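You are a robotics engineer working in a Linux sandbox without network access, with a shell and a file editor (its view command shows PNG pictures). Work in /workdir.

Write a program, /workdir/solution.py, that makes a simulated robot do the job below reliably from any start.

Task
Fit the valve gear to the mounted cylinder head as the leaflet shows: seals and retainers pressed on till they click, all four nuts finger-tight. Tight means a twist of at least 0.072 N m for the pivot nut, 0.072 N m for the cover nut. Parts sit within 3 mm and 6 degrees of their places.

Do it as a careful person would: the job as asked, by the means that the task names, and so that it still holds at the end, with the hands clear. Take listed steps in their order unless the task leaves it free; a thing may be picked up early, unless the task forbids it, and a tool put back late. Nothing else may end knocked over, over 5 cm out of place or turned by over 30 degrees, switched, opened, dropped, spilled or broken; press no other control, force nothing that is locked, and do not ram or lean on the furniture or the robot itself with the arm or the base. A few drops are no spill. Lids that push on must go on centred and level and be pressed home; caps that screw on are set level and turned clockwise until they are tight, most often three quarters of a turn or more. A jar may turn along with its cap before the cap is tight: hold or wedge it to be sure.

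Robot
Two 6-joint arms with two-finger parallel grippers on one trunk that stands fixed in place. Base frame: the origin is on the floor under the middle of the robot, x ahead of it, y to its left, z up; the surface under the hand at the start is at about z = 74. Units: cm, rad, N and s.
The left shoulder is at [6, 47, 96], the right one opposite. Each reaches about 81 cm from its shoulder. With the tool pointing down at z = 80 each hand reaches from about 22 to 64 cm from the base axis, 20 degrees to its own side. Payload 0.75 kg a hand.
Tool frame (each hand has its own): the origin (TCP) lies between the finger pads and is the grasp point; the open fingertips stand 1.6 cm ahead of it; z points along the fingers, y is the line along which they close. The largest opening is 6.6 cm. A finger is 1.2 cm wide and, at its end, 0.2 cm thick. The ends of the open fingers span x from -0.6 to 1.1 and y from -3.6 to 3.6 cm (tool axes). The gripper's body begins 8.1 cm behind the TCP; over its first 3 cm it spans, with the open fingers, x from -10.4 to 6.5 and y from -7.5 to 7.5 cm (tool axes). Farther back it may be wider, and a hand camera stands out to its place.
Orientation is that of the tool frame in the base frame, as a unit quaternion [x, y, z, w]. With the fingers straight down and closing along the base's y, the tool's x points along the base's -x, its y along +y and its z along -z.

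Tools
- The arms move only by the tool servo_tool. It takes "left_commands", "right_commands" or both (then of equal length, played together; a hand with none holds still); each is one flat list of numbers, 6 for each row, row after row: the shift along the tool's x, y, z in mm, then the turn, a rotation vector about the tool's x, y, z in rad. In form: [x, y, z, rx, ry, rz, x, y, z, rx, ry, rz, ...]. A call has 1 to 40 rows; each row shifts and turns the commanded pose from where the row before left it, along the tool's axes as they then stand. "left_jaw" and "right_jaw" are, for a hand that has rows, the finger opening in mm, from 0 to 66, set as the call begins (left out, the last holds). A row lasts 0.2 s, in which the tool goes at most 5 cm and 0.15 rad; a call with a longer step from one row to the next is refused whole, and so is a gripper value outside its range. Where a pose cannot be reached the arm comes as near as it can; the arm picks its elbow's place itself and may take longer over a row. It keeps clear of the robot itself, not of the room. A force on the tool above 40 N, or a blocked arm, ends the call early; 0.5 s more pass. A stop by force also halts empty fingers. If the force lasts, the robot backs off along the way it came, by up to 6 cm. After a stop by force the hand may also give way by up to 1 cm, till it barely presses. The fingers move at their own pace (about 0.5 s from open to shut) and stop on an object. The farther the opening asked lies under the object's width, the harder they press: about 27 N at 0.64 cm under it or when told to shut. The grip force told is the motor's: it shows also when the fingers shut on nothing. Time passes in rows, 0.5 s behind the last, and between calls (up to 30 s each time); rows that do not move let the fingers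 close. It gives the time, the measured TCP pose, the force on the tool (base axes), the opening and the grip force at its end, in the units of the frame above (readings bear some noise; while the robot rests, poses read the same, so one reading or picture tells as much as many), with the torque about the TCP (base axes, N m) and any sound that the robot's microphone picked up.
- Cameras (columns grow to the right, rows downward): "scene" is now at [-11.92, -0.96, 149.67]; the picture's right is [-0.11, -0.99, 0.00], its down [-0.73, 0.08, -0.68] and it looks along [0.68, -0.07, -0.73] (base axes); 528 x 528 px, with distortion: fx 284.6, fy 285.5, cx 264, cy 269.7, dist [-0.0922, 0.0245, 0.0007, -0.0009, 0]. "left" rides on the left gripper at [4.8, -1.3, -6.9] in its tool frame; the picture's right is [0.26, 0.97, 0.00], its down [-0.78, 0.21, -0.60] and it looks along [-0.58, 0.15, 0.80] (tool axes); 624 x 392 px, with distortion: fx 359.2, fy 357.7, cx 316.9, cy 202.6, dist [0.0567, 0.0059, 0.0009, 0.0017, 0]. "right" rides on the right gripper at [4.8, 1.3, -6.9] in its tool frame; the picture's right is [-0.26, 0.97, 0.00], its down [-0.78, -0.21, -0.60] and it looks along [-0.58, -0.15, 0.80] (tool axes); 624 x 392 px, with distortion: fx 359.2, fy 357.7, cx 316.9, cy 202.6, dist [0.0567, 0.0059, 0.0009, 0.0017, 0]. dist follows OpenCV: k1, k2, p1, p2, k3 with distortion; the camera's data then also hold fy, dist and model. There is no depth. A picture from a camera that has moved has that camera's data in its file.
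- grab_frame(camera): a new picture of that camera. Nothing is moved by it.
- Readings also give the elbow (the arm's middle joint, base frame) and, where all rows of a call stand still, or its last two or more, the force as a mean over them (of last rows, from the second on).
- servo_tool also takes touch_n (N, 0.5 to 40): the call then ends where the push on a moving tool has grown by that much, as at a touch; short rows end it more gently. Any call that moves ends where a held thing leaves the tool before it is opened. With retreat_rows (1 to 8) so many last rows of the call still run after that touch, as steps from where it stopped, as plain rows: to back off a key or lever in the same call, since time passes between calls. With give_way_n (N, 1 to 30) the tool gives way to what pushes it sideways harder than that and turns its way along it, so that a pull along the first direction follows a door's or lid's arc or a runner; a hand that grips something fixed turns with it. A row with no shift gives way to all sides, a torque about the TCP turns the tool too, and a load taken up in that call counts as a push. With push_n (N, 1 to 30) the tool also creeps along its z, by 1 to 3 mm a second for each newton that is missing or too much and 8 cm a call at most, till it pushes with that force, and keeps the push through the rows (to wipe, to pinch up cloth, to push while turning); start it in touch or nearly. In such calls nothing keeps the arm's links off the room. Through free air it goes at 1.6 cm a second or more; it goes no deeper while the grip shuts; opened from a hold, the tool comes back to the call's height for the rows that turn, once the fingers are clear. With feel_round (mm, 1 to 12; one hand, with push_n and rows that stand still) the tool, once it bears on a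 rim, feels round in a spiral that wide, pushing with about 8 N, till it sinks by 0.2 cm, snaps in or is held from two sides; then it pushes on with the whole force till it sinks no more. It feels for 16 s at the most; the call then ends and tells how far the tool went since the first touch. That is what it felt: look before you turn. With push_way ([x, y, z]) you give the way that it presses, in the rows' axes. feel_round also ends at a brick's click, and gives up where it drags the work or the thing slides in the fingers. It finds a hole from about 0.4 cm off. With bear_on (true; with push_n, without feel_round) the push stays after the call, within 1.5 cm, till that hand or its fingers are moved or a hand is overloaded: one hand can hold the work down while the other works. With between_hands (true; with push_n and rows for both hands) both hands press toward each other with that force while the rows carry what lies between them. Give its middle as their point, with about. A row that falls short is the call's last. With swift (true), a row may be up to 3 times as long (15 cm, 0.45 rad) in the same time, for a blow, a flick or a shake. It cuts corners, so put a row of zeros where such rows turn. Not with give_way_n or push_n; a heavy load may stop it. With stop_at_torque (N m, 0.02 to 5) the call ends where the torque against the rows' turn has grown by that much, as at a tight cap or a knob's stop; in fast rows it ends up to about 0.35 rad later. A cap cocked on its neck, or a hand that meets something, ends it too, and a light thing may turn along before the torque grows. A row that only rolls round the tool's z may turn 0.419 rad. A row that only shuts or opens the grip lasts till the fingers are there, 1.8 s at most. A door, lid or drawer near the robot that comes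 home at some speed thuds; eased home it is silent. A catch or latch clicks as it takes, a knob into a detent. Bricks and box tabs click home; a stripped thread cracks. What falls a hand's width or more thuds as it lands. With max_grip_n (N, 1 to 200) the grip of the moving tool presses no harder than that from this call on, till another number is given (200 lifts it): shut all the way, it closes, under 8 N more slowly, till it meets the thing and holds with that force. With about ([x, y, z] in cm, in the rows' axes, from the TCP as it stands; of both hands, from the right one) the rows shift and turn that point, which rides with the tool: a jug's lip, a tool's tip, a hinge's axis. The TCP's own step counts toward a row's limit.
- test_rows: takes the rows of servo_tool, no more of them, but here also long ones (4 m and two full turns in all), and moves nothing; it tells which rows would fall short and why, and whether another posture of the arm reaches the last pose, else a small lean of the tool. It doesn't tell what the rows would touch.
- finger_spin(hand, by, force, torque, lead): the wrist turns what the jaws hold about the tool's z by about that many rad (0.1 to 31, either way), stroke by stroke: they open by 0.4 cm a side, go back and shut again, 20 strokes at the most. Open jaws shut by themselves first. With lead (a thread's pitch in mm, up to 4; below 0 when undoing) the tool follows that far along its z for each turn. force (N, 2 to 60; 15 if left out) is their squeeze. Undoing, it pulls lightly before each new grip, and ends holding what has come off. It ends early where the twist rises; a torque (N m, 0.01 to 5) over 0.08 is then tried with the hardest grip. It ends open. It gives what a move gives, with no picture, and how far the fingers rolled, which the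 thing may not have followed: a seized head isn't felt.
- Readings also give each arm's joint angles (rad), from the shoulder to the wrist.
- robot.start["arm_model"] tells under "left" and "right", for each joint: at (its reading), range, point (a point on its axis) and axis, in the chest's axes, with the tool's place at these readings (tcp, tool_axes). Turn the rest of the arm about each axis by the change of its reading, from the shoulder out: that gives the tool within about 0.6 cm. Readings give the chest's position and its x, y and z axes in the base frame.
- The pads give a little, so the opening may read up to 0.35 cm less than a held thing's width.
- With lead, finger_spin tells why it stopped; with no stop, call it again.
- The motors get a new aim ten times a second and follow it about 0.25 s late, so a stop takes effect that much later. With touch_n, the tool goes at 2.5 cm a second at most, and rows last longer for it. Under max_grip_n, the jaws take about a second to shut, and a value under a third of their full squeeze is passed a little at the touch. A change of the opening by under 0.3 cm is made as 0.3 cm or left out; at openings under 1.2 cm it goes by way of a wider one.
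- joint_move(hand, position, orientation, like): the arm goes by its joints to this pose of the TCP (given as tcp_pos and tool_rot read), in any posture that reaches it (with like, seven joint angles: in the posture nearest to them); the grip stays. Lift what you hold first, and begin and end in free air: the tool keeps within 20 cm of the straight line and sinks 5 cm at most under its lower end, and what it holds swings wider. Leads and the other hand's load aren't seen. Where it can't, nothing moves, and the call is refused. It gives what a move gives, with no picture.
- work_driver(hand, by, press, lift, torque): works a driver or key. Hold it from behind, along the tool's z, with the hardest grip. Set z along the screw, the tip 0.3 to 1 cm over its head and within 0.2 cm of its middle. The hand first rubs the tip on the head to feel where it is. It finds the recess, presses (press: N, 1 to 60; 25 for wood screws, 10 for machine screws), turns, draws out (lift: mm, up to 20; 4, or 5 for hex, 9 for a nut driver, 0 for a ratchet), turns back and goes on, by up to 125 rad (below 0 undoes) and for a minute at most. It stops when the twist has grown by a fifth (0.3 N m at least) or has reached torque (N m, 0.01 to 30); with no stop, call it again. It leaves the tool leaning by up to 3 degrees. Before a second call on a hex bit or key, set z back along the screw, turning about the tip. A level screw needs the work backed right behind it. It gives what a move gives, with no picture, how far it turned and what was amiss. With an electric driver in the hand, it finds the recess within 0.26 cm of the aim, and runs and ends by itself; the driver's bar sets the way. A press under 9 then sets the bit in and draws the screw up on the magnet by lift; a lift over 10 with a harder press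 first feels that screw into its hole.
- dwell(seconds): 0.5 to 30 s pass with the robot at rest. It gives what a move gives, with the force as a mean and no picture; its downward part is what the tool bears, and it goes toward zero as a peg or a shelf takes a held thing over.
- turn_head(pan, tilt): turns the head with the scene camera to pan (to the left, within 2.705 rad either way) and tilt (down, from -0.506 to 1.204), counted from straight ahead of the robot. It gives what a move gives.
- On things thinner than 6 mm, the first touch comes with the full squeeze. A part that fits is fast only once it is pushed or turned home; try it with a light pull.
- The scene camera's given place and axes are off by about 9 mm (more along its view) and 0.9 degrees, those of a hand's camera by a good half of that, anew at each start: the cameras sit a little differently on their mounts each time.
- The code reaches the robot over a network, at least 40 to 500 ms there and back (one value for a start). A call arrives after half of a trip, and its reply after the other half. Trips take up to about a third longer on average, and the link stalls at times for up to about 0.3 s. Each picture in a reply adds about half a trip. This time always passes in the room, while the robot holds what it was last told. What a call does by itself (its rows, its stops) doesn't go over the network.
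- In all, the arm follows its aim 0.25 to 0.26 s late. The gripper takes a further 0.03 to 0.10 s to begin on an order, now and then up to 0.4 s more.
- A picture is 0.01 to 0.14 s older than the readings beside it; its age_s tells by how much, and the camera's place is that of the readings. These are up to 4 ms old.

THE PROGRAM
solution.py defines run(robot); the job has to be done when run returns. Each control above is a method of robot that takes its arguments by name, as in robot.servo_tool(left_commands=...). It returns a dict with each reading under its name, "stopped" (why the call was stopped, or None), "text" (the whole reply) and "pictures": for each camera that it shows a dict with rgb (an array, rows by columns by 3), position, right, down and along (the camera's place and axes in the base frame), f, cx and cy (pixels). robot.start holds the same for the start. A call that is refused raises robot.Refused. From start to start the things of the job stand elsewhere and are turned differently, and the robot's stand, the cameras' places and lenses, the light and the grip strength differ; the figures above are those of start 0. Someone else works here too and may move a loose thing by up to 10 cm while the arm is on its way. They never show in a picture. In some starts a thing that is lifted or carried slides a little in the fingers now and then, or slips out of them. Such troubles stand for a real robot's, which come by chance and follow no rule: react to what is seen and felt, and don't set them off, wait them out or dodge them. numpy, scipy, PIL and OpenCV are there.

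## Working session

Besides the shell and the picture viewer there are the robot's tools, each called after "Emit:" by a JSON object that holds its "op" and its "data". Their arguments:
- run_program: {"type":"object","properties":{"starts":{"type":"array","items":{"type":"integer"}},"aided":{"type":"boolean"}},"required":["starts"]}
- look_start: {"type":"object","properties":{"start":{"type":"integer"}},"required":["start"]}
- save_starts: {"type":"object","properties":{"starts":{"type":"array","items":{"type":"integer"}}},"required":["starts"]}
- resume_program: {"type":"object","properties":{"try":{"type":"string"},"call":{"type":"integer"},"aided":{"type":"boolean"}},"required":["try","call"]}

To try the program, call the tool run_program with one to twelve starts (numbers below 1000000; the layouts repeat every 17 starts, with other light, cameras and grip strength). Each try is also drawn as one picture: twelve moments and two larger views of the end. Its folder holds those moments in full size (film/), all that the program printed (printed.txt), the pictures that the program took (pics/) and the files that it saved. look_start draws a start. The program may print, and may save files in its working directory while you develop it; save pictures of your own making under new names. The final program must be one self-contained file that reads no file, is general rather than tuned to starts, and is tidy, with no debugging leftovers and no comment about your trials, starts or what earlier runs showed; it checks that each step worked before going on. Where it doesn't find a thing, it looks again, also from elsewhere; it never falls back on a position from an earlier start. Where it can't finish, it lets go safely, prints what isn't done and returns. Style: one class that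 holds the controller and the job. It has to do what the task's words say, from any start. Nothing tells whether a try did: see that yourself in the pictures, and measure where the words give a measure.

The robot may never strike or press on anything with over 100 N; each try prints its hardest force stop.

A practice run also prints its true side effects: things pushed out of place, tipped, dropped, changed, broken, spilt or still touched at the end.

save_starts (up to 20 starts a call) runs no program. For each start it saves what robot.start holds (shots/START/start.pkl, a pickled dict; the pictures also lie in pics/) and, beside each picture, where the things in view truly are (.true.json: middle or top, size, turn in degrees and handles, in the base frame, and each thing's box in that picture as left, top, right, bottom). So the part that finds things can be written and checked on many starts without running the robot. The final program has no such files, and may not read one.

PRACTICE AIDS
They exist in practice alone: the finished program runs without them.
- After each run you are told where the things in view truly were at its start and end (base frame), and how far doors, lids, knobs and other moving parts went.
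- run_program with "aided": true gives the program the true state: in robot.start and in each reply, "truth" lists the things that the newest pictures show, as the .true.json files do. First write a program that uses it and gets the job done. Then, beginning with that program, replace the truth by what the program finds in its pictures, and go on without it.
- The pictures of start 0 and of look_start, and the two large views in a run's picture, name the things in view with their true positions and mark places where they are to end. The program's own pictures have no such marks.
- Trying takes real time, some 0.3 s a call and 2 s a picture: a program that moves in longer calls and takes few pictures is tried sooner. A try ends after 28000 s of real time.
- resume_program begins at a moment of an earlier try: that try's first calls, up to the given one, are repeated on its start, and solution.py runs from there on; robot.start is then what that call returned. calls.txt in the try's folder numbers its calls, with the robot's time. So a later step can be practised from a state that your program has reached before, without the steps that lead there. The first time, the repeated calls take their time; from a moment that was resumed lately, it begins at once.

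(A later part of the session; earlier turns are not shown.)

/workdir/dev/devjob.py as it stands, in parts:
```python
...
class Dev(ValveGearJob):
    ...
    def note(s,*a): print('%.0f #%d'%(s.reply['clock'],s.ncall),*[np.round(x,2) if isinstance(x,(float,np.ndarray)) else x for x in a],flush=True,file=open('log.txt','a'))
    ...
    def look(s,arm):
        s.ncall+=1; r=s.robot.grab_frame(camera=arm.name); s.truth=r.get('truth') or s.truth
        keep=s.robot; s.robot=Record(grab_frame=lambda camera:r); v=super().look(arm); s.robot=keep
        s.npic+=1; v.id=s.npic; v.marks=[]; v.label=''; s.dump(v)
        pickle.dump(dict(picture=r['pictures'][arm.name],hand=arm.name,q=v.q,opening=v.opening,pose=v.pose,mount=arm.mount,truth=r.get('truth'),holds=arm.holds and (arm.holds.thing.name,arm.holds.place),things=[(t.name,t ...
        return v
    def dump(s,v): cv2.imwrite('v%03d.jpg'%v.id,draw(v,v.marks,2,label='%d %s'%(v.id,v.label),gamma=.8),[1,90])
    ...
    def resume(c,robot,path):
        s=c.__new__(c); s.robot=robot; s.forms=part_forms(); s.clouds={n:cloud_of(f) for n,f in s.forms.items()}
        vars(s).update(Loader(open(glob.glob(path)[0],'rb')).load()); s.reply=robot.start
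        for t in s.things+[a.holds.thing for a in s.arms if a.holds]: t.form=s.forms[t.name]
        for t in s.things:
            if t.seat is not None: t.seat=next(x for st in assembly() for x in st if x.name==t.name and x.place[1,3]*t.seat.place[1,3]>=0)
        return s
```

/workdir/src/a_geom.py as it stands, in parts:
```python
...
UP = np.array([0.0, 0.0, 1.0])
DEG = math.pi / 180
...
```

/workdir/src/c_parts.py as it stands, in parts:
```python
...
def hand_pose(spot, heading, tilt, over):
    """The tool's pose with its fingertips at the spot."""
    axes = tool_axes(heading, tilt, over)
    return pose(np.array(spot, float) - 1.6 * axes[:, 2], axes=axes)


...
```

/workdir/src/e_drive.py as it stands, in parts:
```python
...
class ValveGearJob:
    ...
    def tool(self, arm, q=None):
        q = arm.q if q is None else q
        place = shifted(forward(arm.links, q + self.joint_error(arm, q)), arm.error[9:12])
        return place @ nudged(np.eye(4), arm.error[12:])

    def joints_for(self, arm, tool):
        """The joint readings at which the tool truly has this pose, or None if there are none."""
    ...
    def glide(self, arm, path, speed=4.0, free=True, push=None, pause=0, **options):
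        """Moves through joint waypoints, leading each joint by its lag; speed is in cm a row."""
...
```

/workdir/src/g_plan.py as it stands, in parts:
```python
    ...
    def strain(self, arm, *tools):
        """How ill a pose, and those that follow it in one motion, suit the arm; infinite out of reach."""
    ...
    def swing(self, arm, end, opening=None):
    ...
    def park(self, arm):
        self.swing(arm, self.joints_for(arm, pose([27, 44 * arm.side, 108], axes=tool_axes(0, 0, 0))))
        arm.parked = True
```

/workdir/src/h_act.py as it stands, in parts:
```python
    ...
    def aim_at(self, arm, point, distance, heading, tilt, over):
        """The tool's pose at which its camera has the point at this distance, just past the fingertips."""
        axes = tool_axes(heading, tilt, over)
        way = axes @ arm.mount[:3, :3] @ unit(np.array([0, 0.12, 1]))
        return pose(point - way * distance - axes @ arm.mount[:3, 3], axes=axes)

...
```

```bash
cd /workdir; cat src/h_act.py src/i_find.py
```

```text
    # ---------------------------------------------------------------- taking and leaving

    def aim_at(self, arm, point, distance, heading, tilt, over):
        """The tool's pose at which its camera has the point at this distance, just past the fingertips."""
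        axes = tool_axes(heading, tilt, over)
        way = axes @ arm.mount[:3, :3] @ unit(np.array([0, 0.12, 1]))
        return pose(point - way * distance - axes @ arm.mount[:3, 3], axes=axes)

    def widest(self, tool, width, thing):
        """The widest useful opening that keeps the fingers off the neighbours."""
        spares = (2.4, 1.8, 1.3)
        return width + next((spare for spare in spares if self.clearance(tool, width + spare, thing) > 0.6), 0.9)

    def pick(self, thing, plan):
        """Closes in on a thing by sight, takes it and lifts it; tells whether it is in the hand."""
        arm, hold = plan.arm, plan.hold

        def grasp():
            off = yaw_of(inv(thing.pose) @ plan.start)
            return thing.pose @ pose(yaw=off - wrap(off, PERIOD[thing.name] or 1e-6)) @ hold.place

        planned = grasp()
        self.travel(arm, self.stand_off(arm, planned, thing), max(hold.width + 2, 3.5))
        if not self.sight(self.look(arm), thing):
            return "missing"
        moved = step_between(planned, grasp())
        if norm(moved[:3]) > 0.8 or norm(moved[3:]) > 6 * DEG:
            return "moved"
        self.slide(arm, shifted(grasp(), 1.3 * UP), opening=self.widest(grasp(), hold.width, thing))
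        if not self.sight(self.look(arm), thing):
            self.back_off(arm)
            return "missing"
        self.slide(arm, shifted(grasp(), 0.4 * UP), speed=0.6)
        self.settle(arm, grasp(), across=0.08, height=0.06, turned=0.8 * DEG)
        self.grip(arm, 0, 5, max_grip_n=SQUEEZE.get(thing.name, 200))
        self.note("gripped", thing.name, arm.opening, arm.squeeze)
        if abs(arm.opening - hold.width) > 0.4:
            self.grip(arm, hold.width + 0.9)
            self.back_off(arm)
            return "missed"
        tool, tip = self.tool(arm), pose([0, 0, 1.4])
        slip = np.kron(np.eye(2), tool[:3, :3].T) @ step_between(tool @ tip, grasp() @ tip) * [1, 0, 1, 0, 1, 0]
        arm.holds = Record(thing=thing, hold=hold, place=nudged(tip, slip) @ inv(tip) @ inv(hold.place))
        self.things.remove(thing)
        self.slide(arm, shifted(tool, (3.4 if thing.name == "rod" else 1.8) * UP), speed=0.7, free=False)
        return "held"

    def back_off(self, arm, rise=1.5, opening=None):
        """Draws the empty hand up and back from where it worked."""
        tool, best = self.tool(arm), (-math.inf, None)
        for up, back in ((rise + 1, 3), (rise + 3, 0), (1, rise + 3), (rise + 1, 1), (0, rise + 2), (1, 1)):
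            goal = shifted(tool, up * UP - back * tool[:3, 2])
            path = self.line(arm, [goal])
            if path is not None:
                room = min(self.clearance(blend(tool, goal, share), arm.opening, limit=0.6) for share in (0.2, 0.4, 0.7, 1))
                best = max(best, (room + 0.01 * (up + back), path), key=lambda row: row[0])
        self.glide(arm, best[1], 1.2, free=False, opening=opening)

    def in_hand(self, view):
        """Finds how the held thing lies between the fingers; tells whether the picture shows it."""
        held = view.arm.holds
        tool, scale = self.tool(view.arm, view.q), held.thing.form.radius
        held.thing.pose = tool @ held.place
        carry = carried_to(held.thing.pose[:3, 3], apply(tool, [0, 0, 1.4]))
        fits = []
        for wide in (1, 4):
            spread = np.r_[np.array([0.1 * wide, 0.03, 0.1 * wide]), np.array([0.5, 1.5 * wide, 0.5]) * DEG * min(scale, 2)]
            fits.append(self.search(view, held.thing, carry @ spread_along(tool, spread) @ carry.T))
            if fits[0].score > 0.6 and fits[0].surprise < 3:
                break
        found = fits[-1] if fits[-1].score > fits[0].score + 0.08 else fits[0]
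        if found.score < 0.35:
            return None
        held.place = inv(tool) @ found.pose
        return found

    def sight_head(self, view):
        """The head's pose as this view shows it, past the thing in the hand."""
        held = view.arm.holds
        if held:
            view.held = [view.held[0], (held.thing.form, inv(view.arm.mount) @ held.place)]
        found = self.sight(view, self.head, 0.3)
        view.held = view.held[:1]
        return found.pose if found else self.head.pose

    def let_go(self, arm, place, spare=0.7):
        """Opens the fingers round a thing that now has about this pose."""
        held, arm.holds = arm.holds, None
        self.grip(arm, held.hold.width + spare)
        thing = self.new_thing(held.thing.name, place, 0.4)
        self.things.append(thing)
        return thing

    def set_down(self, arm, place):
        """Stands the held thing on the table."""
        def goal(rise):
            return shifted(place, rise * UP) @ inv(arm.holds.place)

        self.travel(arm, goal(2.0))
        self.in_hand(self.look(arm))
        self.slide(arm, goal(0.4), speed=0.6)
        self.slide(arm, goal(-0.1), speed=0.2, free=False)
        self.let_go(arm, place, 0.9)
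        self.back_off(arm)

    # ------------------------------------------------------------------------- fitting

    @staticmethod
    def goal(arm, z, aside=(0, 0), yaw=0.0):
        """The tool's pose at which the held part stands over its seat at this height."""
        held = arm.holds
        return held.head @ shifted(held.seated, [*aside, z - held.seated[2, 3]]) @ pose(yaw=yaw) @ inv(held.place)

    def height(self, arm):
        return (inv(arm.holds.head) @ self.tool(arm) @ arm.holds.place)[2, 3]

    def take_aim(self, arm):
        view = self.look(arm)
        if not self.in_hand(view):
            raise Trouble("the part is not in the hand")
        arm.holds.head = self.sight_head(view)

    def pass_gate(self, arm, gate, depth, tight):
        """Eases the held part past a stud's tip, a step or a hole's rim; tells whether it went."""
        for attempt in range(10):
            aside = level(attempt * 2.4)[:2] * 0.06 * math.sqrt(max(attempt - 1, 0))
            self.slide(arm, self.goal(arm, gate + 0.35, aside), speed=0.5, free=not tight)
            self.settle(arm, self.goal(arm, gate + 0.2, aside), across=0.05, height=0.15, point=arm.holds.place[:3, 3], tries=4)
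            self.state(arm, "over %.2f" % gate)
            if attempt or tight:
                self.wiggle(arm, self.goal(arm, gate - 0.25, aside), 0.09, 4)
            else:
                self.slide(arm, self.goal(arm, gate - 0.15, aside), speed=0.15, free=False)
            self.state(arm, "at")
            self.slide(arm, self.goal(arm, gate - depth, aside), speed=0.15, free=False)
            self.take_aim(arm)
            self.state(arm, "past")
            self.true(arm.holds.thing.name)
            if self.height(arm) < gate - 0.6 * depth:
                return True
            self.slide(arm, self.goal(arm, gate + 0.6), speed=0.5, free=False)
            self.take_aim(arm)
        return False

    def bring_over(self, arm, spot, end):
        """Carries the held part to just above what leads it to its seat."""
        held = arm.holds
        held.head, held.seated = self.head.pose, inv(self.head.pose) @ end
        self.travel(arm, self.goal(arm, spot.entry + 1.3))
        self.take_aim(arm)
        self.slide(arm, self.goal(arm, spot.entry + 0.7), speed=0.6)
        self.take_aim(arm)

    def put_on(self, arm, spot, end):
        """Leads the held part down to its seat, or as near to it as the fingers can go, and lets go."""
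        held = arm.holds
        self.bring_over(arm, spot, end)
        lowest = min(self.depth_for(held.hold, end, spot, None)[0], spot.gates[-1] - 0.55)
        for gate in spot.gates:
            if not self.pass_gate(arm, gate, 0.55, gate != spot.entry):
                raise Trouble(f"the {spot.name} does not go on")
        while self.height(arm) > lowest + 0.25:
            was = self.height(arm)
            self.slide(arm, self.goal(arm, max(was - 1.0, lowest)), speed=0.25, free=False)
            self.state(arm, "down")
            if was - self.height(arm) < 0.4 * min(was - lowest, 1.0):
                break
        self.look(arm)
        self.true(spot.name)
        head = held.head
        thing = self.let_go(arm, self.head.pose @ held.seated)
        thing.seat = spot
        if spot.name in PRESSED:
            self.look(arm)
            self.true(spot.name)
            self.press_home(arm, spot, head)
        self.back_off(arm, 3)
        return thing

    def press_home(self, arm, spot, head):
        """Presses a part down with both fingertips, harder and harder, till it clicks."""
        (height, opening), axes = PRESSED[spot.name], self.tool(arm)[:3, :3]
        corner = np.array([np.clip(-4 * axes[2, 0], -0.5, 0.5), 0, 1.6])
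        top = pose(apply(head @ spot.place, height * UP) - axes @ corner, axes=axes)
        self.sounds.clear()
        self.slide(arm, shifted(top, (spot.entry + 0.5 - spot.place[2, 3]) * UP), speed=0.6, free=False)
        self.grip(arm, opening, 5)
        self.slide(arm, shifted(top, 0.6 * UP), speed=0.3, free=False)
        self.settle(arm, shifted(top, 0.4 * UP), across=0.07, height=0.2, point=corner, tries=3)
        self.slide(arm, top, speed=0.2, free=False)
        for force in (5, 10, 15, 20, 25, 30):
            done = self.glide(arm, [self.joints_for(arm, top)], push=-force * UP)
            self.note("    press", force, (apply(self.tool(arm), corner) - apply(top, corner)) * 10, arm.force, arm.opening)
            if self.sounds or not done:
                break
        self.slide(arm, shifted(top, 0.5 * UP), speed=0.3, free=False)
        return "snap" in self.sounds or "click" in self.sounds

    # ---------------------------------------------------------------------------- nuts

    def start_nut(self, arm, spot, end):
        """Sets the held nut on its stud and turns it till the thread holds it against a light pull."""
        held = arm.holds
        self.bring_over(arm, spot, end)
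        for attempt in range(8):
            aside = level(attempt * 2.4)[:2] * 0.06 * math.sqrt(max(attempt - 1, 0))
            self.slide(arm, self.goal(arm, spot.entry + 0.35, aside), speed=0.5)
            self.settle(arm, self.goal(arm, spot.entry + 0.2, aside), across=0.04, height=0.15, point=held.place[:3, 3])
            self.state(arm, "over")
            self.wiggle(arm, self.goal(arm, spot.leave - 0.2, aside), 0.07 if attempt else 0.03, 3)
            self.state(arm, "on")
            self.look(arm); self.true(spot.name)
            self.slide(arm, *(self.goal(arm, spot.leave - 0.25, aside, -angle * DEG) for angle in range(10, 61, 10)),
                       speed=2.5, free=False)
            self.state(arm, "turned")
            was = self.height(arm)
            self.slide(arm, self.goal(arm, was + 0.7, aside, -60 * DEG), speed=0.2, free=False)
            self.state(arm, "pulled")
            self.look(arm); self.true(spot.name)
            if self.height(arm) < was + 0.35:
                self.slide(arm, self.goal(arm, spot.leave, aside, -60 * DEG), speed=0.3, free=False)
                place = self.head.pose @ shifted(held.seated, (spot.leave - spot.place[2, 3]) * UP) @ pose(yaw=-60 * DEG)
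                thing = self.let_go(arm, place, 0.9)
                thing.seat = spot
                self.back_off(arm, 1.0)
                return thing
            self.slide(arm, *(self.goal(arm, spot.entry + 0.8, yaw=-angle * DEG) for angle in range(60, -1, -10)), speed=3)
            self.take_aim(arm)
        raise Trouble(f"the {spot.name} does not take the thread")

    def tighten(self, nut):
        """Turns a started nut stroke by stroke till it no longer follows a firm grip."""
        spot, (*_, offset, width, _) = nut.seat, grips_of(nut.name)[0]
        self.things.remove(nut)
        plan = self.plan_strokes(spot, width)
        self.things.append(nut)
        arm, sixth = plan.arm, 60 * DEG
        self.note("STROKES", arm.name, np.degrees([plan.tilt, plan.first, plan.last]), plan.over)
        head, z, phase = self.head.pose, spot.leave, yaw_of(nut.pose) + offset

        def at(heading, rise=0.0):
            return hand_pose(apply(head, [*spot.place[:2, 3], z + 0.6 + rise]), heading, plan.tilt, plan.over)

        def swing_to(start, heading, **options):
            headings = np.linspace(start, heading, int(abs(heading - start) / (8 * DEG)) + 2)[1:]
            return self.slide(arm, *map(at, headings), speed=4, **options)

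        first = plan.first - (plan.first - phase + 5 * DEG) % sixth + 5 * DEG
        self.travel(arm, at(first, 1.6), width + 1.1)
        head = self.sight_head(self.look(arm))
        self.slide(arm, at(first), speed=0.5)
        for stroke in range(70):
            self.settle(arm, at(first), across=0.12, height=0.15, turned=2 * DEG, tries=3)
            self.grip(arm, 0, 5, max_grip_n=16)
            widths = [arm.opening]
            ran = swing_to(first, first - 25 * DEG, free=False)
            widths.append(arm.opening)
            if ran and widths[1] < width + 0.03:
                ran = swing_to(first - 25 * DEG, plan.last, free=False)
                widths.append(arm.opening)
            if not ran or max(widths) > width + 0.03 or stroke % 6 == 0:
                self.note("   stroke", stroke, np.array(widths), z, arm.force)
            if not ran or max(widths) > width + 0.03:
                break
            z = max(z - 0.125 * (first - plan.last) / (2 * math.pi), spot.place[2, 3])
            swing_to(plan.last, plan.first, opening=width + 1.0, pause=2)
            first = plan.first
        self.grip(arm, width + 1.0)
        nut.pose = self.head.pose @ spot.place
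        self.back_off(arm, 2)

    # ------------------------------------------------------------------------- finding

    def spot_in_scene(self, view, name, places, spread, reach):
        """The best fit of a big thing in the scene camera's picture, from these first guesses."""
        form, fits = self.forms[name], []
        for start in sweep(view, form, places, reach, keep=12):
            foot = on_plane(view, project(view, apply(start, form.centre)), TABLE + form.centre[2])
            guess = pose(foot - about_z(yaw_of(start)) @ form.centre, yaw_of(start))
            fits.append(fit(view, form, guess, spread, reach=5))
        return max(fits, key=lambda f: f.score * min(f.length, 100))

    def find_head(self):
        """Finds the cylinder head, and the leaflet behind it, with the scene camera."""
        for pan, tilt, yaws in ((None, None, 20), (0, 0.85, 60), (0.35, 0.9, 180), (-0.35, 0.9, 180)):
            if pan is not None:
                self.call("turn_head", pan=pan, tilt=tilt)
            view = view_of(self.robot.grab_frame(camera="scene")["pictures"]["scene"], upright=False)
            places = [pose([x, y, TABLE], yaw * DEG) for x in (36, 48, 60) for y in range(-36, 37, 12)
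                      for yaw in range(-yaws, yaws + 1, 20)]
            found = self.spot_in_scene(view, "head", places, [1.5, 1.5, 1.0, 0.02, 0.02, 0.2], 26)
            if found.score > 0.6:
                break
        else:
            raise Trouble("the cylinder head is not in sight")
        place = pose([*found.pose[:2, 3], TABLE], yaw_of(found.pose))
        view.pose = place @ inv(found.pose) @ view.pose
        places = [place @ pose([x, y, 0], yaw * DEG) for x in (22, 30) for y in (-12, 0, 12) for yaw in range(-20, 21, 4)]
        board = self.spot_in_scene(view, "leaflet", places, [2.0, 2.0, 0.3, 0.01, 0.01, 0.1], 24)
        self.head = self.new_thing("head", place)
        self.things = [self.head] + [self.new_thing("leaflet", board.pose)] * (board.score > 0.55)
        self.note("head", place[:2, 3], found.score, "leaflet", board.pose[:2, 3], board.score)

    def learn_arm(self, arm):
        """Looks at the head from several sides, to find the camera's mount and what the arm's readings miss."""
        middle, views = apply(self.head.pose, 9 * UP), []
        radial = bearing(middle - arm.links.shoulder)
        for distance, swerve, tilt, over, opening in ((34, 0, 10, 0, 6.6), (26, -0.5, 38, 1, 4.5), (22, 0.6, 35, 1, 6.6),
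                                                      (24, 0.5, 15, 0, 6.6), (24, -0.4, 20, 0, 3.5), (28, 0.9, 30, 1, 5.5),
                                                      (28, 0.2, 25, 0, 2.5)):
            goals = [self.aim_at(arm, middle, distance + more * (1 - over) / 2, radial + swerve * arm.side,
                                 (tilt + more) * DEG, over) for more in range(0, 40, 4)]
            goal = next((goal for goal in goals if self.strain(arm, goal) < 3), None)
            if goal is not None:
                self.travel(arm, goal, opening)
                views.append(self.look(arm))
            if len(views) >= 4 and self.find_mount(arm, views):
                break
        else:
            raise Trouble(f"the {arm.name} camera does not show the fingers")
        for least in (0.6, 0.5):
            views = [view for view in views if not self.sight(view, self.head, least)]
        if not any(s.arm is arm for s in self.sightings):
            raise Trouble(f"the {arm.name} camera does not show the head")

    def coverage(self, view):
        """How well a view shows each spot of the table."""
        spots = self.table.reshape(-1, 3)
        tall = [(thing.form, thing.pose) for thing in self.things if thing.name in ("head", "cover", "stand", "leaflet")]
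        clear = cv2.erode(sees(view, spots, margin=0.1).reshape(self.table.shape[:2]).astype(np.uint8), np.ones((3, 3)))
        seen = clear.ravel() > 0
        seen[seen] = sees(Record(**{**vars(view), "held": []}), spots[seen], tall)
        return seen * np.clip((42 - np.linalg.norm(spots - view.pose[:3, 3], axis=1)) / 12, 0, 1)

    def list_lookouts(self):
        """Lays a grid over the table and lists the poses from which the hands can overlook it."""
        self.table = apply(self.head.pose, [[(x, y, 0.5) for y in range(-40, 41, 2)] for x in range(-26, 19, 2)])
        self.lookouts = []
        for arm in self.arms:
            view = self.look(arm)
            for point, swerve, (tilt, over) in itertools.product(self.table[2::4, 2::4].reshape(-1, 3), (-0.8, 0, 0.8),
                                                                 ((35, 1), (50, 1), (0, 0))):
                tool = self.aim_at(arm, point, 29, bearing(point - arm.links.shoulder) + swerve, tilt * DEG, over)
                if self.strain(arm, tool) < 2 and tool[0, 3] > 20 and self.clearance(tool, 6.6, limit=3.0) >= 3.0:
                    view.pose = tool @ arm.mount
                    self.lookouts.append(Record(arm=arm, tool=tool, shows=self.coverage(view), used=0))

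    def explore(self, interest, found, looks):
        """Looks where there is most left to see, till found() holds; tells whether it does."""
        for _ in range(looks):
            if found():
                break
            lookout = max(self.lookouts, key=lambda out: out.shows @ interest * 0.4 ** out.used * (1 - 0.35 * out.arm.parked))
            lookout.used += 1
            self.travel(lookout.arm, lookout.tool, 6.6)
            view = self.look(lookout.arm)
            self.scan(view)
            interest = interest * (1 - 0.85 * self.coverage(view))
            self.note("explored", lookout.arm.name, interest.sum())
        return found()

    def read_colours(self, view):
        """Adds to a view its tints, and the pixels in which the bench, or what lies on it, can be seen."""
        view.open = view.valid & ~mask_of(view, view.held[0][0], view.pose @ view.held[0][1], 0.08)
        for thing in self.things:
            if thing.name in ("head", "leaflet"):
                view.open &= ~mask_of(view, thing.form, thing.pose, 0.3)
        spots = np.round(project(view, self.table[3:-2].reshape(-1, 3))).astype(int)
        spots = spots[np.all((spots >= 0) & (spots < view.size), 1)]
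        spots = spots[view.open[spots[:, 1], spots[:, 0]]]
        samples = view.smooth[spots[:, 1], spots[:, 0]]
        for room in (2.5, 1.0):
            green, blue, _ = hues_of(samples, view.arm.bench)
            wooden = (np.abs(green) < 0.06 * room) & (np.abs(blue) < 0.15 * room)
            if wooden.sum() >= 15:
                view.arm.bench = np.median(samples[wooden], 0)
        view.tints = tints_of(view, view.arm.bench)

    def proposals(self, view, name, free):
        """The places on the bench round which there is enough of a thing's tint."""
        form, (tint, share) = self.forms[name], LOOKS[name]
        gap = 0.08 + form.radius / 14
        grid = apply(self.head.pose, np.stack(np.meshgrid(np.arange(-27, 19, gap), np.arange(-44, 44, gap), form.centre[2]), -1)[:, :, 0])
        pixels = project(view, grid).astype(np.float32)
        density = cv2.remap((view.tints[tint] & free).astype(np.float32), pixels[..., 0], pixels[..., 1], cv2.INTER_LINEAR)
        density = cv2.GaussianBlur(density, (0, 0), 0.6 * form.radius / gap)
        least = share * (0.06 if name in ("gasket", "sticks") else 0.2)
        peaks = np.argwhere((density == cv2.dilate(density, np.ones((11, 11)))) & (density > least))
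        peaks = peaks[np.argsort(-density[peaks[:, 0], peaks[:, 1]])[:8]]
        return [grid[row, column] * [1, 1, 0] + TABLE * UP for row, column in peaks]

    def judge(self, view, name, found, free):
        """Adds to a fit how sure it is: enough of the thing shows, it has its tints, and the bench lies round it."""
        form, (tint, share) = self.forms[name], LOOKS[name]
        whole, corners = mask_of(view, form, found.pose, -0.04), project(view, apply(found.pose, form.corners))
        inner, ring = whole & free, swell(whole, 6) & ~swell(whole, 3) & free
        shown = np.all((corners > 0) & (corners < view.size), 1).mean() * inner.sum() / (whole.sum() + 1)
        tinted = view.tints[tint][inner].sum() / (inner.sum() + 1) / share
        alone = view.tints["bench"][ring].sum() / (ring.sum() + 1)
        found.name, found.mask, found.shown, found.tinted, found.alone = name, inner, shown, tinted, alone
        found.sure = found.score * min(tinted, 1) * min(alone / 0.65, 1) * min(shown / 0.5, 0.6 + 0.4 * shown)
        for index, tint in MARKS.get(name, ()):
            mark = mask_of(view, shape(form.solids[index:index + 1]), found.pose, -0.1) & free
            found.sure *= min(0.75 + 0.8 * view.tints[tint][mark].sum() / (mark.sum() + 10), 1)
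        return found

    def detect(self, view, name, point, free, others):
        """The best fit of a thing near a point of the bench, with how sure it is."""
        form, period, loose = self.forms[name], PERIOD[name], name == "gasket"
        yaws = np.arange(0, period or 0.1, min(15 * DEG, 1.0 / form.radius))
        places = [pose(point + 0.5 * loose * UP - about_z(yaw) @ form.centre * [1, 1, 0], yaw) for yaw in yaws]
        reach = (0.4 + 0.5 * form.radius) * view.f / norm(point - view.pose[:3, 3])
        spread = [1.0, 1.0, 0.25 + 0.1 * loose, *[0.07 if loose else 0.015] * 2, 0.15 if period else 0.001]
        best = Record(name=name, sure=0.0)
        for start in sweep(view, form, places, reach, others, keep=2 + len(yaws) // 6):
            z = places[0][2, 3]
            middle = on_plane(view, project(view, apply(start, form.centre)), z + form.centre[2])
            guess = pose(middle - about_z(yaw_of(start)) @ form.centre, yaw_of(start))
            found = fit(view, form, guess, spread, others, reach=5, tries=12)
            best = max(best, self.judge(view, name, found, free), key=lambda f: f.sure)
        return best

    def detect_all(self, view, names):
        """The things of these kinds that a view shows on the bench."""
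        self.read_colours(view)
        hull = cv2.convexHull(np.argwhere(~swell(~(view.tints["bench"] & view.open), 4))[:, ::-1].astype(np.int32))
        if hull is None:
            return []
        free = view.open & (cv2.fillConvexPoly(np.zeros(view.open.shape, np.uint8), hull, 1) > 0)
        others, finds = [(self.head.form, self.head.pose)], []
        for group in (BIG, SMALL):
            rivals = [self.detect(view, name, point, free, others) for name in group if name in names
                      for point in self.proposals(view, name, free)]
            for found in sorted(rivals, key=lambda f: -f.sure - 0.1 * (f.name in ("plate", "rocker"))):
                if found.sure > 0.45 and (found.mask & free).sum() > 0.6 * found.mask.sum():
                    free = free & ~swell(found.mask, 2)
                    others.append((self.forms[found.name], found.pose))
                    finds.append(found)
        return finds

    def scan(self, view):
        self.sight(view, self.head, 0.55)

    def get_ready(self):
        for arm in self.arms:
            self.sync(arm, arm.q)
        for arm in self.arms:
            self.park(arm)
        self.find_head()
        for arm in self.arms:
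            self.learn_arm(arm)
        self.list_lookouts()
```

```bash
cd /workdir; cat dev/devjob.py dev/exp5.py dev/exp6.py dev/plantest.py dev/data.py; cat dev/layouts.txt | head -50
```

```text
import sys,time,os; sys.path.insert(0,'/workdir/dev')
from common import *
load(globals(),['a_geom.py','b_view.py','c_parts.py','d_arm.py'])
exec(compile(''.join(open('/workdir/src/'+f).read() for f in sorted(os.listdir('/workdir/src')) if f[0]>='e' and f.endswith('.py')),'job','exec'))
NAME={'stem seal':'seal','valve spring':'spring','spring retainer':'retainer','guide plate':'plate','push rod':'rod','rocker arm':'rocker','pivot nut':'pivot nut','cork gasket':'gasket','rocker cover':'cover','cover nut':'cover nut'}
def from_truth(t):
    n=NAME[t['name']]; yaw=(t['yaw']+90)*DEG; c=np.array(t['centre']); z=t['foot_top_z'][0]
    if n=='plate': c=c-level(yaw)*1.11
    if n=='gasket': z=c[2]-.1
    if n in('pivot nut','cover nut'): yaw=t['yaw']*DEG
    return n,pose([c[0],c[1],z],yaw)
class Loader(pickle.Unpickler):
    def find_class(s,m,n): return Record if n in('SimpleNamespace','Record') else super().find_class(m,n)
import types; sys.modules['rec']=types.ModuleType('rec'); sys.modules['rec'].Record=Record; Record.__module__='rec'
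class Dev(ValveGearJob):
    npic=0; ncall=0; truth=()
    def note(s,*a): print('%.0f #%d'%(s.reply['clock'],s.ncall),*[np.round(x,2) if isinstance(x,(float,np.ndarray)) else x for x in a],flush=True,file=open('log.txt','a'))
    def call(s,control,**kw):
        s.ncall+=1; r=super().call(control,**kw)
        extra=[l for l in r['text'].split('\n') if not l.startswith(('left_','right_','chest','head pan','clock','right joints','left joints','stops so far'))]
        if extra: s.note('  !!',control,extra)
        return r
    def state(s,arm,tag):
        h=arm.holds; d=step_between(h.seated,inv(h.head)@s.tool(arm)@h.place); s.note('   ',tag,'mm',(d[:2]*10).round(1),'z',s.height(arm),'deg',np.degrees(d[3:]).round(1),'F',arm.force.round(0),'w',arm.opening)
    def look(s,arm):
        s.ncall+=1; r=s.robot.grab_frame(camera=arm.name); s.truth=r.get('truth') or s.truth
        keep=s.robot; s.robot=Record(grab_frame=lambda camera:r); v=super().look(arm); s.robot=keep
        s.npic+=1; v.id=s.npic; v.marks=[]; v.label=''; s.dump(v)
        pickle.dump(dict(picture=r['pictures'][arm.name],hand=arm.name,q=v.q,opening=v.opening,pose=v.pose,mount=arm.mount,truth=r.get('truth'),holds=arm.holds and (arm.holds.thing.name,arm.holds.place),things=[(t.name,t.pose) for t in s.things]),open('v%03d.pkl'%v.id,'wb'))
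        return v
    def dump(s,v): cv2.imwrite('v%03d.jpg'%v.id,draw(v,v.marks,2,label='%d %s'%(v.id,v.label),gamma=.8),[1,90])
    def search(s,view,thing,cover,*a,**k):
        f=super().search(view,thing,cover,*a,**k); d=step_between(thing.pose,f.pose)
        if hasattr(view,'id'):
            view.marks.append(outline(view,thing.form,f.pose,s.blockers(view,thing)).pixels); view.label+=' %s %.2f'%(thing.name,f.score); s.dump(view)
            s.note('  v%d'%view.id,thing.name,'score %.2f len %d sur %.1f'%(f.score,f.length,f.surprise),'mm',(d[:3]*10).round(1),'deg',np.degrees(d[3:]).round(1))
        return f
    def true(s,*names):
        for t in s.truth:
            if t['name'] in NAME and NAME[t['name']] in names and norm(np.array(t['centre'][:2])-s.head.pose[:2,3])<9: s.note('  TRUE',t['name'],np.array(t['centre'])-s.head0,t['yaw'],t['tilt'],np.array(t['foot_top_z'])-74)
    def aided_setup(s):
        T={str(t['centre']):t for t in s.robot.start['truth'] if t['name'] in NAME}
        for arm in s.arms: s.sync(arm,arm.q)
        rods=[t['centre'] for t in T.values() if t['name']=='push rod']; c=np.mean(rods,0); c[2]=74
        if len(rods)==1: c[1]=round((c[1]-22-2)/5)*5+24
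        s.head0=c+[9.5,-22,0]; s.head=s.new_thing('head',pose(s.head0),1.0); s.things=[s.head,s.new_thing('stand',pose(c),.5)]
        for arm in s.arms:
            s.park(arm)
        for arm in s.arms:
            views=[]; rad=bearing(s.head0-arm.links.shoulder)
            for dist,dh,tilt,over in((34,0,10,0),(26,-.5,38,1),(22,.6,35,1),(24,.5,15,0)):
                for extra in range(0,40,4):
                    goal=s.aim_at(arm,s.head0+9*UP,dist+extra*(1-over)*.5,rad+dh*arm.side,(tilt+extra)*DEG,over)
                    if s.strain(arm,goal)<3: break
                else: continue
                s.travel(arm,goal,6.6 if len(views)!=1 else 4.5); v=s.look(arm); views.append(v)
                T.update({str(t['centre']):t for t in s.truth if t['name'] in NAME})
            s.find_mount(arm,views)
            for v in views: s.sight(v,s.head)
            s.note(arm.name,'mount',arm.mount[:3,3],'err',np.degrees(arm.error[:9]),arm.error[9:15],'head',s.head.pose[:3,3]-s.head0,np.degrees(yaw_of(s.head.pose)))
        s.things+=[s.new_thing(*from_truth(t),.7) for t in T.values()]
        for t in s.things[1:]: t.pose=t.rest=s.head.pose@inv(pose(s.head0))@t.pose
        s.note([t.name for t in s.things])
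    def choose(s,spot):
        c=[t for t in s.things if t.name==spot.name and t.seat is None]
        return max(c,key=lambda t:t.pose[1,3]*np.sign(spot.place[1,3]))
    def show_plan(s,p,thing):
        hd=lambda P:round(np.degrees(bearing((P@p.hold.place)[:3,0]*(1 if p.hold.over else -1))))
        s.note('PLAN',thing.name,thing.pose[:2,3],'%s t%d %s c%.1f at%s h%d>%d'%(p.arm.name,round(p.hold.tilt/DEG),'AB'[p.hold.over],p.cost,apply(p.hold.place,[0,0,1.6])[:2].round(1),hd(p.start),hd(p.end)),'' if p.final else 'STAGE %s'%p.end[:2,3])
    def save(s,tag):
        d={k:v for k,v in vars(s).items() if k not in('robot','reply','forms','clouds') and not callable(v)}
        pickle.dump(d,open('ck_%s.pkl'%tag,'wb')); s.note('CHECKPOINT',tag,'call',s.ncall)
    @classmethod
    def resume(c,robot,path):
        s=c.__new__(c); s.robot=robot; s.forms=part_forms(); s.clouds={n:cloud_of(f) for n,f in s.forms.items()}
        vars(s).update(Loader(open(glob.glob(path)[0],'rb')).load()); s.reply=robot.start
        for t in s.things+[a.holds.thing for a in s.arms if a.holds]: t.form=s.forms[t.name]
        for t in s.things:
            if t.seat is not None: t.seat=next(x for st in assembly() for x in st if x.name==t.name and x.place[1,3]*t.seat.place[1,3]>=0)
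        return s
exec(open('/workdir/dev/devjob.py').read())
import traceback
def run(robot):
    if RESUME: J=Dev.resume(robot,RESUME)
    else: J=Dev(robot); J.aided_setup()
    for n,spot in enumerate([x for st in assembly() for x in st]):
        if n not in STEPS: continue
        if any(t.seat is not None and t.name==spot.name and t.seat.place[1,3]==spot.place[1,3] for t in J.things): continue
        J.save('%02d'%n)
        if not [t for t in J.things if t.name==spot.name and t.seat is None]: J.note('NO PART',spot.name); continue
        for i in range(6):
            thing=J.choose(spot)
            plan=J.plan_carry(thing,spot)
            if plan is None: J.note('NO PLAN',spot.name); r=None; break
            J.show_plan(plan,thing); arm=plan.arm
            r=J.pick(thing,plan)
            if r=='held':
                if plan.final: break
                J.set_down(arm,plan.end)
            else: J.note(r)
        if r!='held': continue
        try:
            if 'nut' in spot.name:
                nut=J.start_nut(arm,spot,plan.end)
                if TIGHTEN: J.tighten(nut)
            else: J.put_on(arm,spot,plan.end)
        except Trouble:
            J.note('TROUBLE',traceback.format_exc()[-300:]); return
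        J.look(arm); J.note('RESULT',spot.name); J.true(spot.name)
    J.save('end')
exec(open('/workdir/dev/devjob.py').read())
def run(robot):
    J=Dev(robot); J.head0=np.zeros(3); J.get_ready(); J.note('lookouts',len(J.lookouts))
    J.explore(np.ones(J.table[...,0].size),lambda:False,14); J.save('end')
exec(open('/workdir/dev/devjob.py').read())
def truth_of(k):
    T={}
    for f in glob.glob(f'/workdir/shots/{k}/pics/*.true.json'):
        d=json.load(open(f)); T.update({str(t['centre']):t for t in (d if isinstance(d,list) else d.get('things',d))})
    for r in glob.glob('/workdir/runs/01[46]_start*'):
        if int(r.split('start')[1])%17==k:
            for f in sorted(glob.glob(r+'/v*.pkl'))[:8 if '014' in r else 99]: T.update({str(t['centre']):t for t in Loader(open(f,'rb')).load()['truth']})
    return list(T.values())
def setup(k):
    J=ValveGearJob(Record(start=pickle.load(open(f'/workdir/shots/{k}/start.pkl','rb')))); J.note=lambda *a:None
    R=truth_of(k); T=[from_truth(t) for t in R if t['name'] in NAME]; rods=[p[:3,3] for n,p in T if n=='rod']; c=np.mean(rods,0); c[2]=74
    if len(rods)==1: c[1]=round((c[1]-22-2)/5)*5+24
    J.head=J.new_thing('head',pose(c+[9.5,-22,0])); J.things=[J.head,J.new_thing('stand',pose(c)),J.new_thing('sticks',J.head.pose@pose([3,-19,0],np.pi*0))]+[J.new_thing(n,p) for n,p in T]
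    view=view_of(J.robot.start['pictures']['scene'],False); f=fit(view,head_form(),J.head.pose,[1.5,1.5,1,.02,.02,.02],reach=8); view.pose=J.head.pose@inv(f.pose)@view.pose
    b=J.spot_in_scene(view,"leaflet",[J.head.pose@pose([x,y,0],yaw*DEG) for x in(22,30) for y in(-12,0,12) for yaw in range(-20,21,4)],[2,2,.3,.01,.01,.1],24)
    J.things.append(J.new_thing('leaflet',b.pose))
    for t in J.things:
        if t.name=='rod': t.rise=3.4
    return J
if __name__=='__main__':
  for k in map(int,sys.argv[1:]):
    J=setup(k); print('== layout',k,J.head.pose[:2,3],len(J.things)-4,'parts'); T0=time.time()
    for step in assembly():
        for spot in step:
            c=[t for t in J.things if t.name==spot.name and t.seat is None]
            if not c: t=J.new_thing(spot.name,J.head.pose@spot.place); t.seat=spot; J.things.append(t); continue
            thing=max(c,key=lambda t:t.pose[1,3]*np.sign(spot.place[1,3])); out=''; t0=time.time(); at=thing.pose[:2,3]-J.head.pose[:2,3]; worst=0
            for leg in range(3):
                p=J.plan_carry(thing,spot)
                if p is None: out+=' NONE yaw %d'%np.degrees(yaw_of(thing.pose)); worst=99; break
                hd=lambda P:round(np.degrees(bearing((P@p.hold.place)[:3,0]*(1 if p.hold.over else -1)))); worst=max(worst,p.cost-2.5*(not p.final))
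                out+=' [%s t%d %s c%.1f at%s h%d>%d'%(p.arm.name[0],round(p.hold.tilt/DEG),'AB'[p.hold.over],p.cost,apply(p.hold.place,[0,0,1.6])[:2].round(1),hd(p.start),hd(p.end))
                if p.final: out+=' drop %.1f]'%(J.depth_for(p.hold,p.end,spot,thing)[0]-spot.place[2,3]); break
                out+=' STAGE]'; thing.pose=p.end
            thing.pose=J.head.pose@spot.place; thing.seat=spot
            if worst>4.5 or time.time()-t0>20: print('  %-9s %4.1fs'%(spot.name,time.time()-t0),at.round(1),out)
    print('  total %.0f s'%(time.time()-T0))
exec(open('/workdir/dev/devjob.py').read())
def load_run(path,ck='ck_end.pkl',first=11):
    J=Dev.resume(Record(start=None),path+'/'+ck); J.note=lambda *a:None; views=[]; T={}
    for a in J.arms: a.bench=np.array([150.,120,84])
    for f in sorted(glob.glob(path+'/v*.pkl')):
        d=Loader(open(f,'rb')).load(); T.update({str(t['centre']):t for t in d['truth']})
        if int(f[-7:-4])<first: continue
        v=view_of(d['picture']); v.arm=J.arms[d['hand']=='right']; v.q=d['q']; v.opening=d['opening']; v.tag=f[-7:-4]
        v.held=[(fingers_form(round(v.opening,2)),inv(v.arm.mount))]; v.pose=J.tool(v.arm,v.q)@v.arm.mount; views.append(v)
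    c=np.mean([t['centre'] for t in T.values() if t['name']=='push rod'],0); c[2]=74
    J.head0=c+[9.5,-22,0]; W=J.head.pose@inv(pose(J.head0))
    truth=[(n,W@p) for n,p in (from_truth(t) for t in T.values() if t['name'] in NAME)]+[('rack',W@pose(c))]
    return J,views,truth
== start 0 [27.75, 8.62, 107.9] [27.63, -22.22, 114.55] [-0.108, 0.822] [-11.92  -0.96 149.67] 284.6 (528, 528, 3) 359.2 (392, 624, 3) [0.01, -0.03, 96.0]
    cork gasket [47.6, -27.0, 74.6] [13.2, 10.0, 0.2] -92.0 4 {}
    cover nut [40.4, 7.4, 74.5] [1.8, 1.8, 1.0] 50.0 0 {}
    cover nut [55.9, -16.1, 74.5] [1.8, 1.8, 1.0] -88.0 0 {}
    guide plate [32.9, -32.7, 74.8] [6.6, 4.3, 1.6] 180.0 0 {}
    pivot nut [30.3, 20.6, 74.6] [1.4, 1.6, 1.2] -176.0 0 {}
    pivot nut [51.7, 8.1, 74.6] [1.4, 1.6, 1.2] 44.0 0 {}
    push rod [35.5, 17.0, 79.8] [0.6, 0.6, 10.9] -90.0 0 {}
    push rod [35.5, 21.0, 79.8] [0.6, 0.6, 10.9] -90.0 0 {}
    rocker arm [25.1, -30.4, 74.5] [1.7, 6.3, 1.0] 128.0 0 {}
    rocker arm [32.1, -10.5, 74.5] [1.7, 6.3, 1.0] -69.0 0 {}
    rocker cover [45.6, 18.8, 77.5] [13.2, 10.0, 7.0] 89.0 0 {}
    spring retainer [24.7, -36.7, 74.4] [2.4, 2.4, 0.9] -62.0 0 {}
    spring retainer [30.5, 2.7, 74.4] [2.4, 2.4, 0.9] -173.0 0 {}
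    stem seal [36.9, 26.8, 74.4] [1.3, 1.3, 0.9] 13.0 0 {}
    valve spring [29.8, 29.0, 75.5] [2.3, 2.3, 3.0] 35.0 0 {}
    valve spring [39.3, -17.7, 75.5] [2.3, 2.3, 3.0] -2.0 0 {}
== start 1 [31.23, 27.87, 115.34] [28.92, 0.86, 102.34] [0.19, 0.977] [-13.02   1.48 148.38] 226.4 (528, 528, 3) 359.2 (392, 624, 3) [-0.01, 0.0, 95.99]
    cork gasket [53.8, 4.4, 74.6] [13.2, 10.0, 0.2] -90.0 4 {}
    cover nut [36.6, 5.5, 74.5] [1.8, 1.8, 1.0] 160.0 0 {}
    guide plate [41.6, -10.4, 74.8] [6.6, 4.3, 1.6] 54.0 0 {}
    pivot nut [31.6, 50.8, 74.6] [1.4, 1.6, 1.2] -122.0 0 {}
    pivot nut [53.1, 36.5, 74.6] [1.4, 1.6, 1.2] -144.0 0 {}
    push rod [40.5, 42.0, 79.8] [0.6, 0.6, 10.9] -90.0 0 {}
    push rod [40.5, 46.0, 79.8] [0.6, 0.6, 10.9] -90.0 0 {}
    rocker arm [43.0, 12.3, 74.5] [1.7, 6.3, 1.0] 61.0 0 {}
    rocker arm [61.1, 20.9, 74.5] [1.7, 6.3, 1.0] -22.0 0 {}
    rocker cover [58.9, 55.0, 77.5] [13.2, 10.0, 7.0] 114.0 0 {}
    spring retainer [33.8, 0.2, 74.4] [2.4, 2.4, 0.9] -149.0 0 {}
    spring retainer [37.3, 23.1, 74.4] [2.4, 2.4, 0.9] -61.0 0 {}
    stem seal [38.2, 30.5, 74.4] [1.3, 1.3, 0.9] -51.0 0 {}
    stem seal [43.6, 51.2, 74.4] [1.3, 1.3, 0.9] -107.0 0 {}
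    valve spring [51.9, 42.9, 75.5] [2.3, 2.3, 3.0] -59.0 0 {}
    valve spring [56.6, 32.2, 75.5] [2.3, 2.3, 3.0] -82.0 0 {}
== start 2 [32.3, 14.45, 102.51] [26.38, -11.93, 107.23] [0.047, 0.75] [-11.5    0.44 150.31] 275.0 (528, 528, 3) 359.2 (392, 624, 3) [-0.01, -0.0, 95.99]
    cork gasket [57.5, -20.3, 74.8] [13.2, 10.0, 0.2] -90.0 7 {}
    cover nut [48.1, -5.7, 74.5] [1.8, 1.8, 1.0] 26.0 0 {}
    guide plate [41.8, -31.5, 74.8] [6.6, 4.3, 1.6] 102.0 0 {}
    pivot nut [34.1, 22.8, 74.6] [1.4, 1.6, 1.2] -113.0 0 {}
    pivot nut [55.4, 14.8, 74.6] [1.4, 1.6, 1.2] -173.0 0 {}
    push rod [45.5, 22.0, 79.8] [0.6, 0.6, 10.9] -90.0 0 {}
    push rod [45.5, 26.0, 79.8] [0.6, 0.6, 10.9] -90.0 0 {}
    rocker arm [37.8, 4.5, 74.5] [1.7, 6.3, 1.0] -4.0 0 {}
    rocker arm [51.4, -30.7, 74.5] [1.7, 6.3, 1.0] -79.0 0 {}
    rocker cover [55.2, 30.9, 77.5] [13.2, 10.0, 7.0] 113.0 0 {}
    spring retainer [45.8, -17.8, 74.4] [2.4, 2.4, 0.9] 3.0 0 {}
    spring retainer [50.0, 16.3, 74.4] [2.4, 2.4, 0.9] -53.0 0 {}
    stem seal [44.3, 14.4, 74.4] [1.3, 1.3, 0.9] -127.0 0 {}
    stem seal [45.9, -23.6, 74.4] [1.3, 1.3, 0.9] -63.0 0 {}
    valve spring [41.9, -7.3, 75.5] [2.3, 2.3, 3.0] 105.0 0 {}
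```

```bash
cd /workdir; cat dev/gripview.py dev/common.py dev/plandbg2.py dev/mont.py; ls runs | head -80; ls runs/015_start0 | head -20; ls runs/015_start0/film
```

```text
import sys; sys.path.insert(0,'/workdir/dev')
exec(open('/workdir/dev/partfit.py').read().split("def G(g)")[0])
def box(x0,x1,y0,y1,z0,z1): return prism([(x0,y0),(x1,y0),(x1,y1),(x0,y1)],z0,z1)
ims=[]
for i in(38,39,41,42):
    v=V(i); r=shots[i]['r']; q=np.array(r['left_joint angles'])[IDX]; P,R=KK['left'].fk(q+OFF['left']); T=pose(P,axes=R)
    B=[box(-1.6,2.6,-7.5,7.5,-11.1,-8.1),box(3.4,6.5,-2.7,.1,-9.5,-6.3),box(-10.4,-1.6,-5,5,-14,-10.4)]
    pix=[project(v,apply(T,shape([b],.15).points)) for b in B]+[project(v,apply(T,shape(finger_shape(r['left_grip_width']).solids[:1]).points))]
    ims.append(draw(v,pix,1.5,gamma=.6))
tile(ims,2,'dev/a.png')
import sys,glob,pickle,json
import numpy as np
np.set_printoptions(precision=2,suppress=True,linewidth=200)
def load(g,files):
    for f in files: exec(compile(open('/workdir/src/'+f).read(),'/workdir/src/'+f,'exec'),g)
def shots_of(run): return pickle.load(open(glob.glob(f'/workdir/runs/{run}*')[0]+'/log.pkl','rb'))
def tile(ims,cols,out):
    import cv2
    H=max(i.shape[0] for i in ims);W=max(i.shape[1] for i in ims)
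    ims=[cv2.copyMakeBorder(i,0,H-i.shape[0],0,W-i.shape[1],0) for i in ims]
    while len(ims)%cols: ims.append(ims[0]*0)
    cv2.imwrite(out,np.vstack([np.hstack(ims[i:i+cols]) for i in range(0,len(ims),cols)]))
def draw(view,pix,sc=2,box=None,label='',gamma=1):
    import cv2
    if box is None: box=(0,0,*view.size)
    x0,y0,x1,y1=[int(v) for v in box]; x0=max(x0,0);y0=max(y0,0)
    im=((view.rgb[y0:y1,x0:x1,::-1]/255)**gamma*255).astype(np.uint8); im=cv2.resize(im,None,fx=sc,fy=sc,interpolation=cv2.INTER_CUBIC)
    cols=[(0,0,255),(0,200,0),(255,0,0),(255,0,255),(0,200,255)]
    for k,P in enumerate(pix):
        for u,v in P:
            a,b=int(round((u-x0+.5)*sc-.5)),int(round((v-y0+.5)*sc-.5))
            if 0<=a<im.shape[1]-1 and 0<=b<im.shape[0]-1: im[b:b+(2 if sc>2.5 else 1),a:a+(2 if sc>2.5 else 1)]=cols[k%5]
    cv2.putText(im,label,(4,14),0,.45,(0,255,255),1)
    return im
src=open('/workdir/dev/plantest.py').read().split("if __name__")[0]; exec(src)
for a in sys.argv[1:]:
    k,name,x=a.split(':'); name=name.replace('_',' '); J=setup(int(k))
    thing=min([t for t in J.things if t.name==name],key=lambda t:abs(t.pose[0,3]-J.head.pose[0,3]-float(x)))
    J.things=[t for t in J.things if norm((t.pose-thing.pose)[:2,3])<36 and (t.name in('head','leaflet','cover','stand','rod'))]
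    x,y,z,h0,w,_=grips_of(name)[0]; out={}
    hs={'rocker':[yaw_of(thing.pose)+d*DEG+s for d in range(-40,41,10) for s in(0,np.pi)]}.get(name,np.arange(-180,180,10)*DEG)
    for arm,h,tilt,over,lean in itertools.product(J.arms,hs,np.arange(0,56,4)*DEG,(0,1),(0,-8,8,-16,16)):
        zz=max(z,.56*math.sin(tilt)+.1+(w+.6)/2*abs(math.sin(lean*DEG)))
        tool=hand_pose(thing.pose[:3,3]+zz*UP,h,tilt,over)@pose([0,0,1.6],axes=turn([lean*DEG,0,0]))@pose([0,0,-1.6])
        if J.strain(arm,tool,shifted(tool,1.5*UP))==math.inf: continue
        keep=J.things; J.things=[]; tb=J.clearance(tool,w+.6); J.things=keep
        if tb<-.3: continue
        keepT=TABLE; g=min(J.clearance(tool,w+.6,thing),9)
        key=abs(lean); row=(round(g,2),arm.name[0],'h%d'%np.degrees(wrap(h)),'t%d'%round(tilt/DEG),'AB'[over],lean,'skew %d'%np.degrees(wrap(h-yaw_of(thing.pose),np.pi)) if name=='rocker' else '','tb%.1f'%tb)
        out[key]=max(out.get(key,(-9,)),row)
    print(a,thing.pose[:2,3],*[' '.join(map(str,v))+' |' for k,v in sorted(out.items())])
import sys,cv2,numpy as np,os
# usage: mont.py out cols scale rot files...
out,cols,sc,rot=sys.argv[1],int(sys.argv[2]),float(sys.argv[3]),int(sys.argv[4])
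ims=[]
for f in sys.argv[5:]:
    im=cv2.imread(f)
    if rot: im=im[::-1,::-1].copy()
    im=cv2.resize(im,None,fx=sc,fy=sc,interpolation=cv2.INTER_CUBIC if sc>1 else cv2.INTER_AREA)
    cv2.putText(im,os.path.basename(f)[:-4],(5,15),0,.5,(0,255,255),1); ims.append(im)
H=max(i.shape[0] for i in ims);W=max(i.shape[1] for i in ims)
ims=[cv2.copyMakeBorder(i,0,H-i.shape[0],0,W-i.shape[1],0) for i in ims]
while len(ims)%cols: ims.append(ims[0]*0)
cv2.imwrite(out,np.vstack([np.hstack(ims[i:i+cols]) for i in range(0,len(ims),cols)]))
002_start1
003_start0
004_start0
005_start0
006_start0
006_start2
007_start0
008_start0
009_start0
010_start0
011_start0
012_start0
013_start0
014_start0
014_start1
014_start10
014_start3
014_start5
014_start8
015_start0
016_start1
016_start12
016_start14
016_start2
016_start21
016_start26
016_start3
016_start7
calls.txt
ck_11.pkl
ck_12.pkl
ck_13.pkl
ck_14.pkl
ck_15.pkl
ck_16.pkl
ck_end.pkl
film
film.png
log.txt
pics
printed.txt
solution.py
v099.jpg
v099.pkl
v100.jpg
v100.pkl
v101.jpg
v101.pkl
00_0s.png
01_57s.png
02_110s.png
03_155s.png
04_250s.png
05_393s.png
06_601s.png
07_783s.png
08_967s.png
09_1133s.png
10_1397s.png
11_1726s.png
```

```bash
cd /workdir; grep CHECK runs/016_start12/log.txt; cat > dev/exp7.py <<'E'
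exec(open('/workdir/dev/devjob.py').read())
def run(robot):
    J=Dev.resume(robot,'/workdir/runs/016_start12/ck_end.pkl'); L,R=J.arms
    for a in J.arms:
        if not a.parked: J.park(a)
    out=[]
    P=np.array([38,-10,98.])
    J.swing(R,J.joints_for(R,hand_pose(P,40*DEG,0,0)),3.0)
    for hd,t in((-60,45),(-75,50),(-50,40)):
        goal=J.aim_at(L,P+9*UP,30,hd*DEG,t*DEG,0)
        if J.strain(L,goal)<9: break
    J.note(hd,t,goal); J.swing(L,J.joints_for(L,goal),6.6)
    for h in(30,75,120,165,-15,-60,-105):
        q=J.joints_for(R,hand_pose(P,h*DEG,0,0))
        if q is None: continue
        J.glide(R,[q]); v=J.look(L); out.append((v.id,J.tool(R),R.opening))
    pickle.dump(out,open('out.pkl','wb'))
E
cp dev/exp7.py solution.py
```

```text
169 #56 CHECKPOINT end call 56
```

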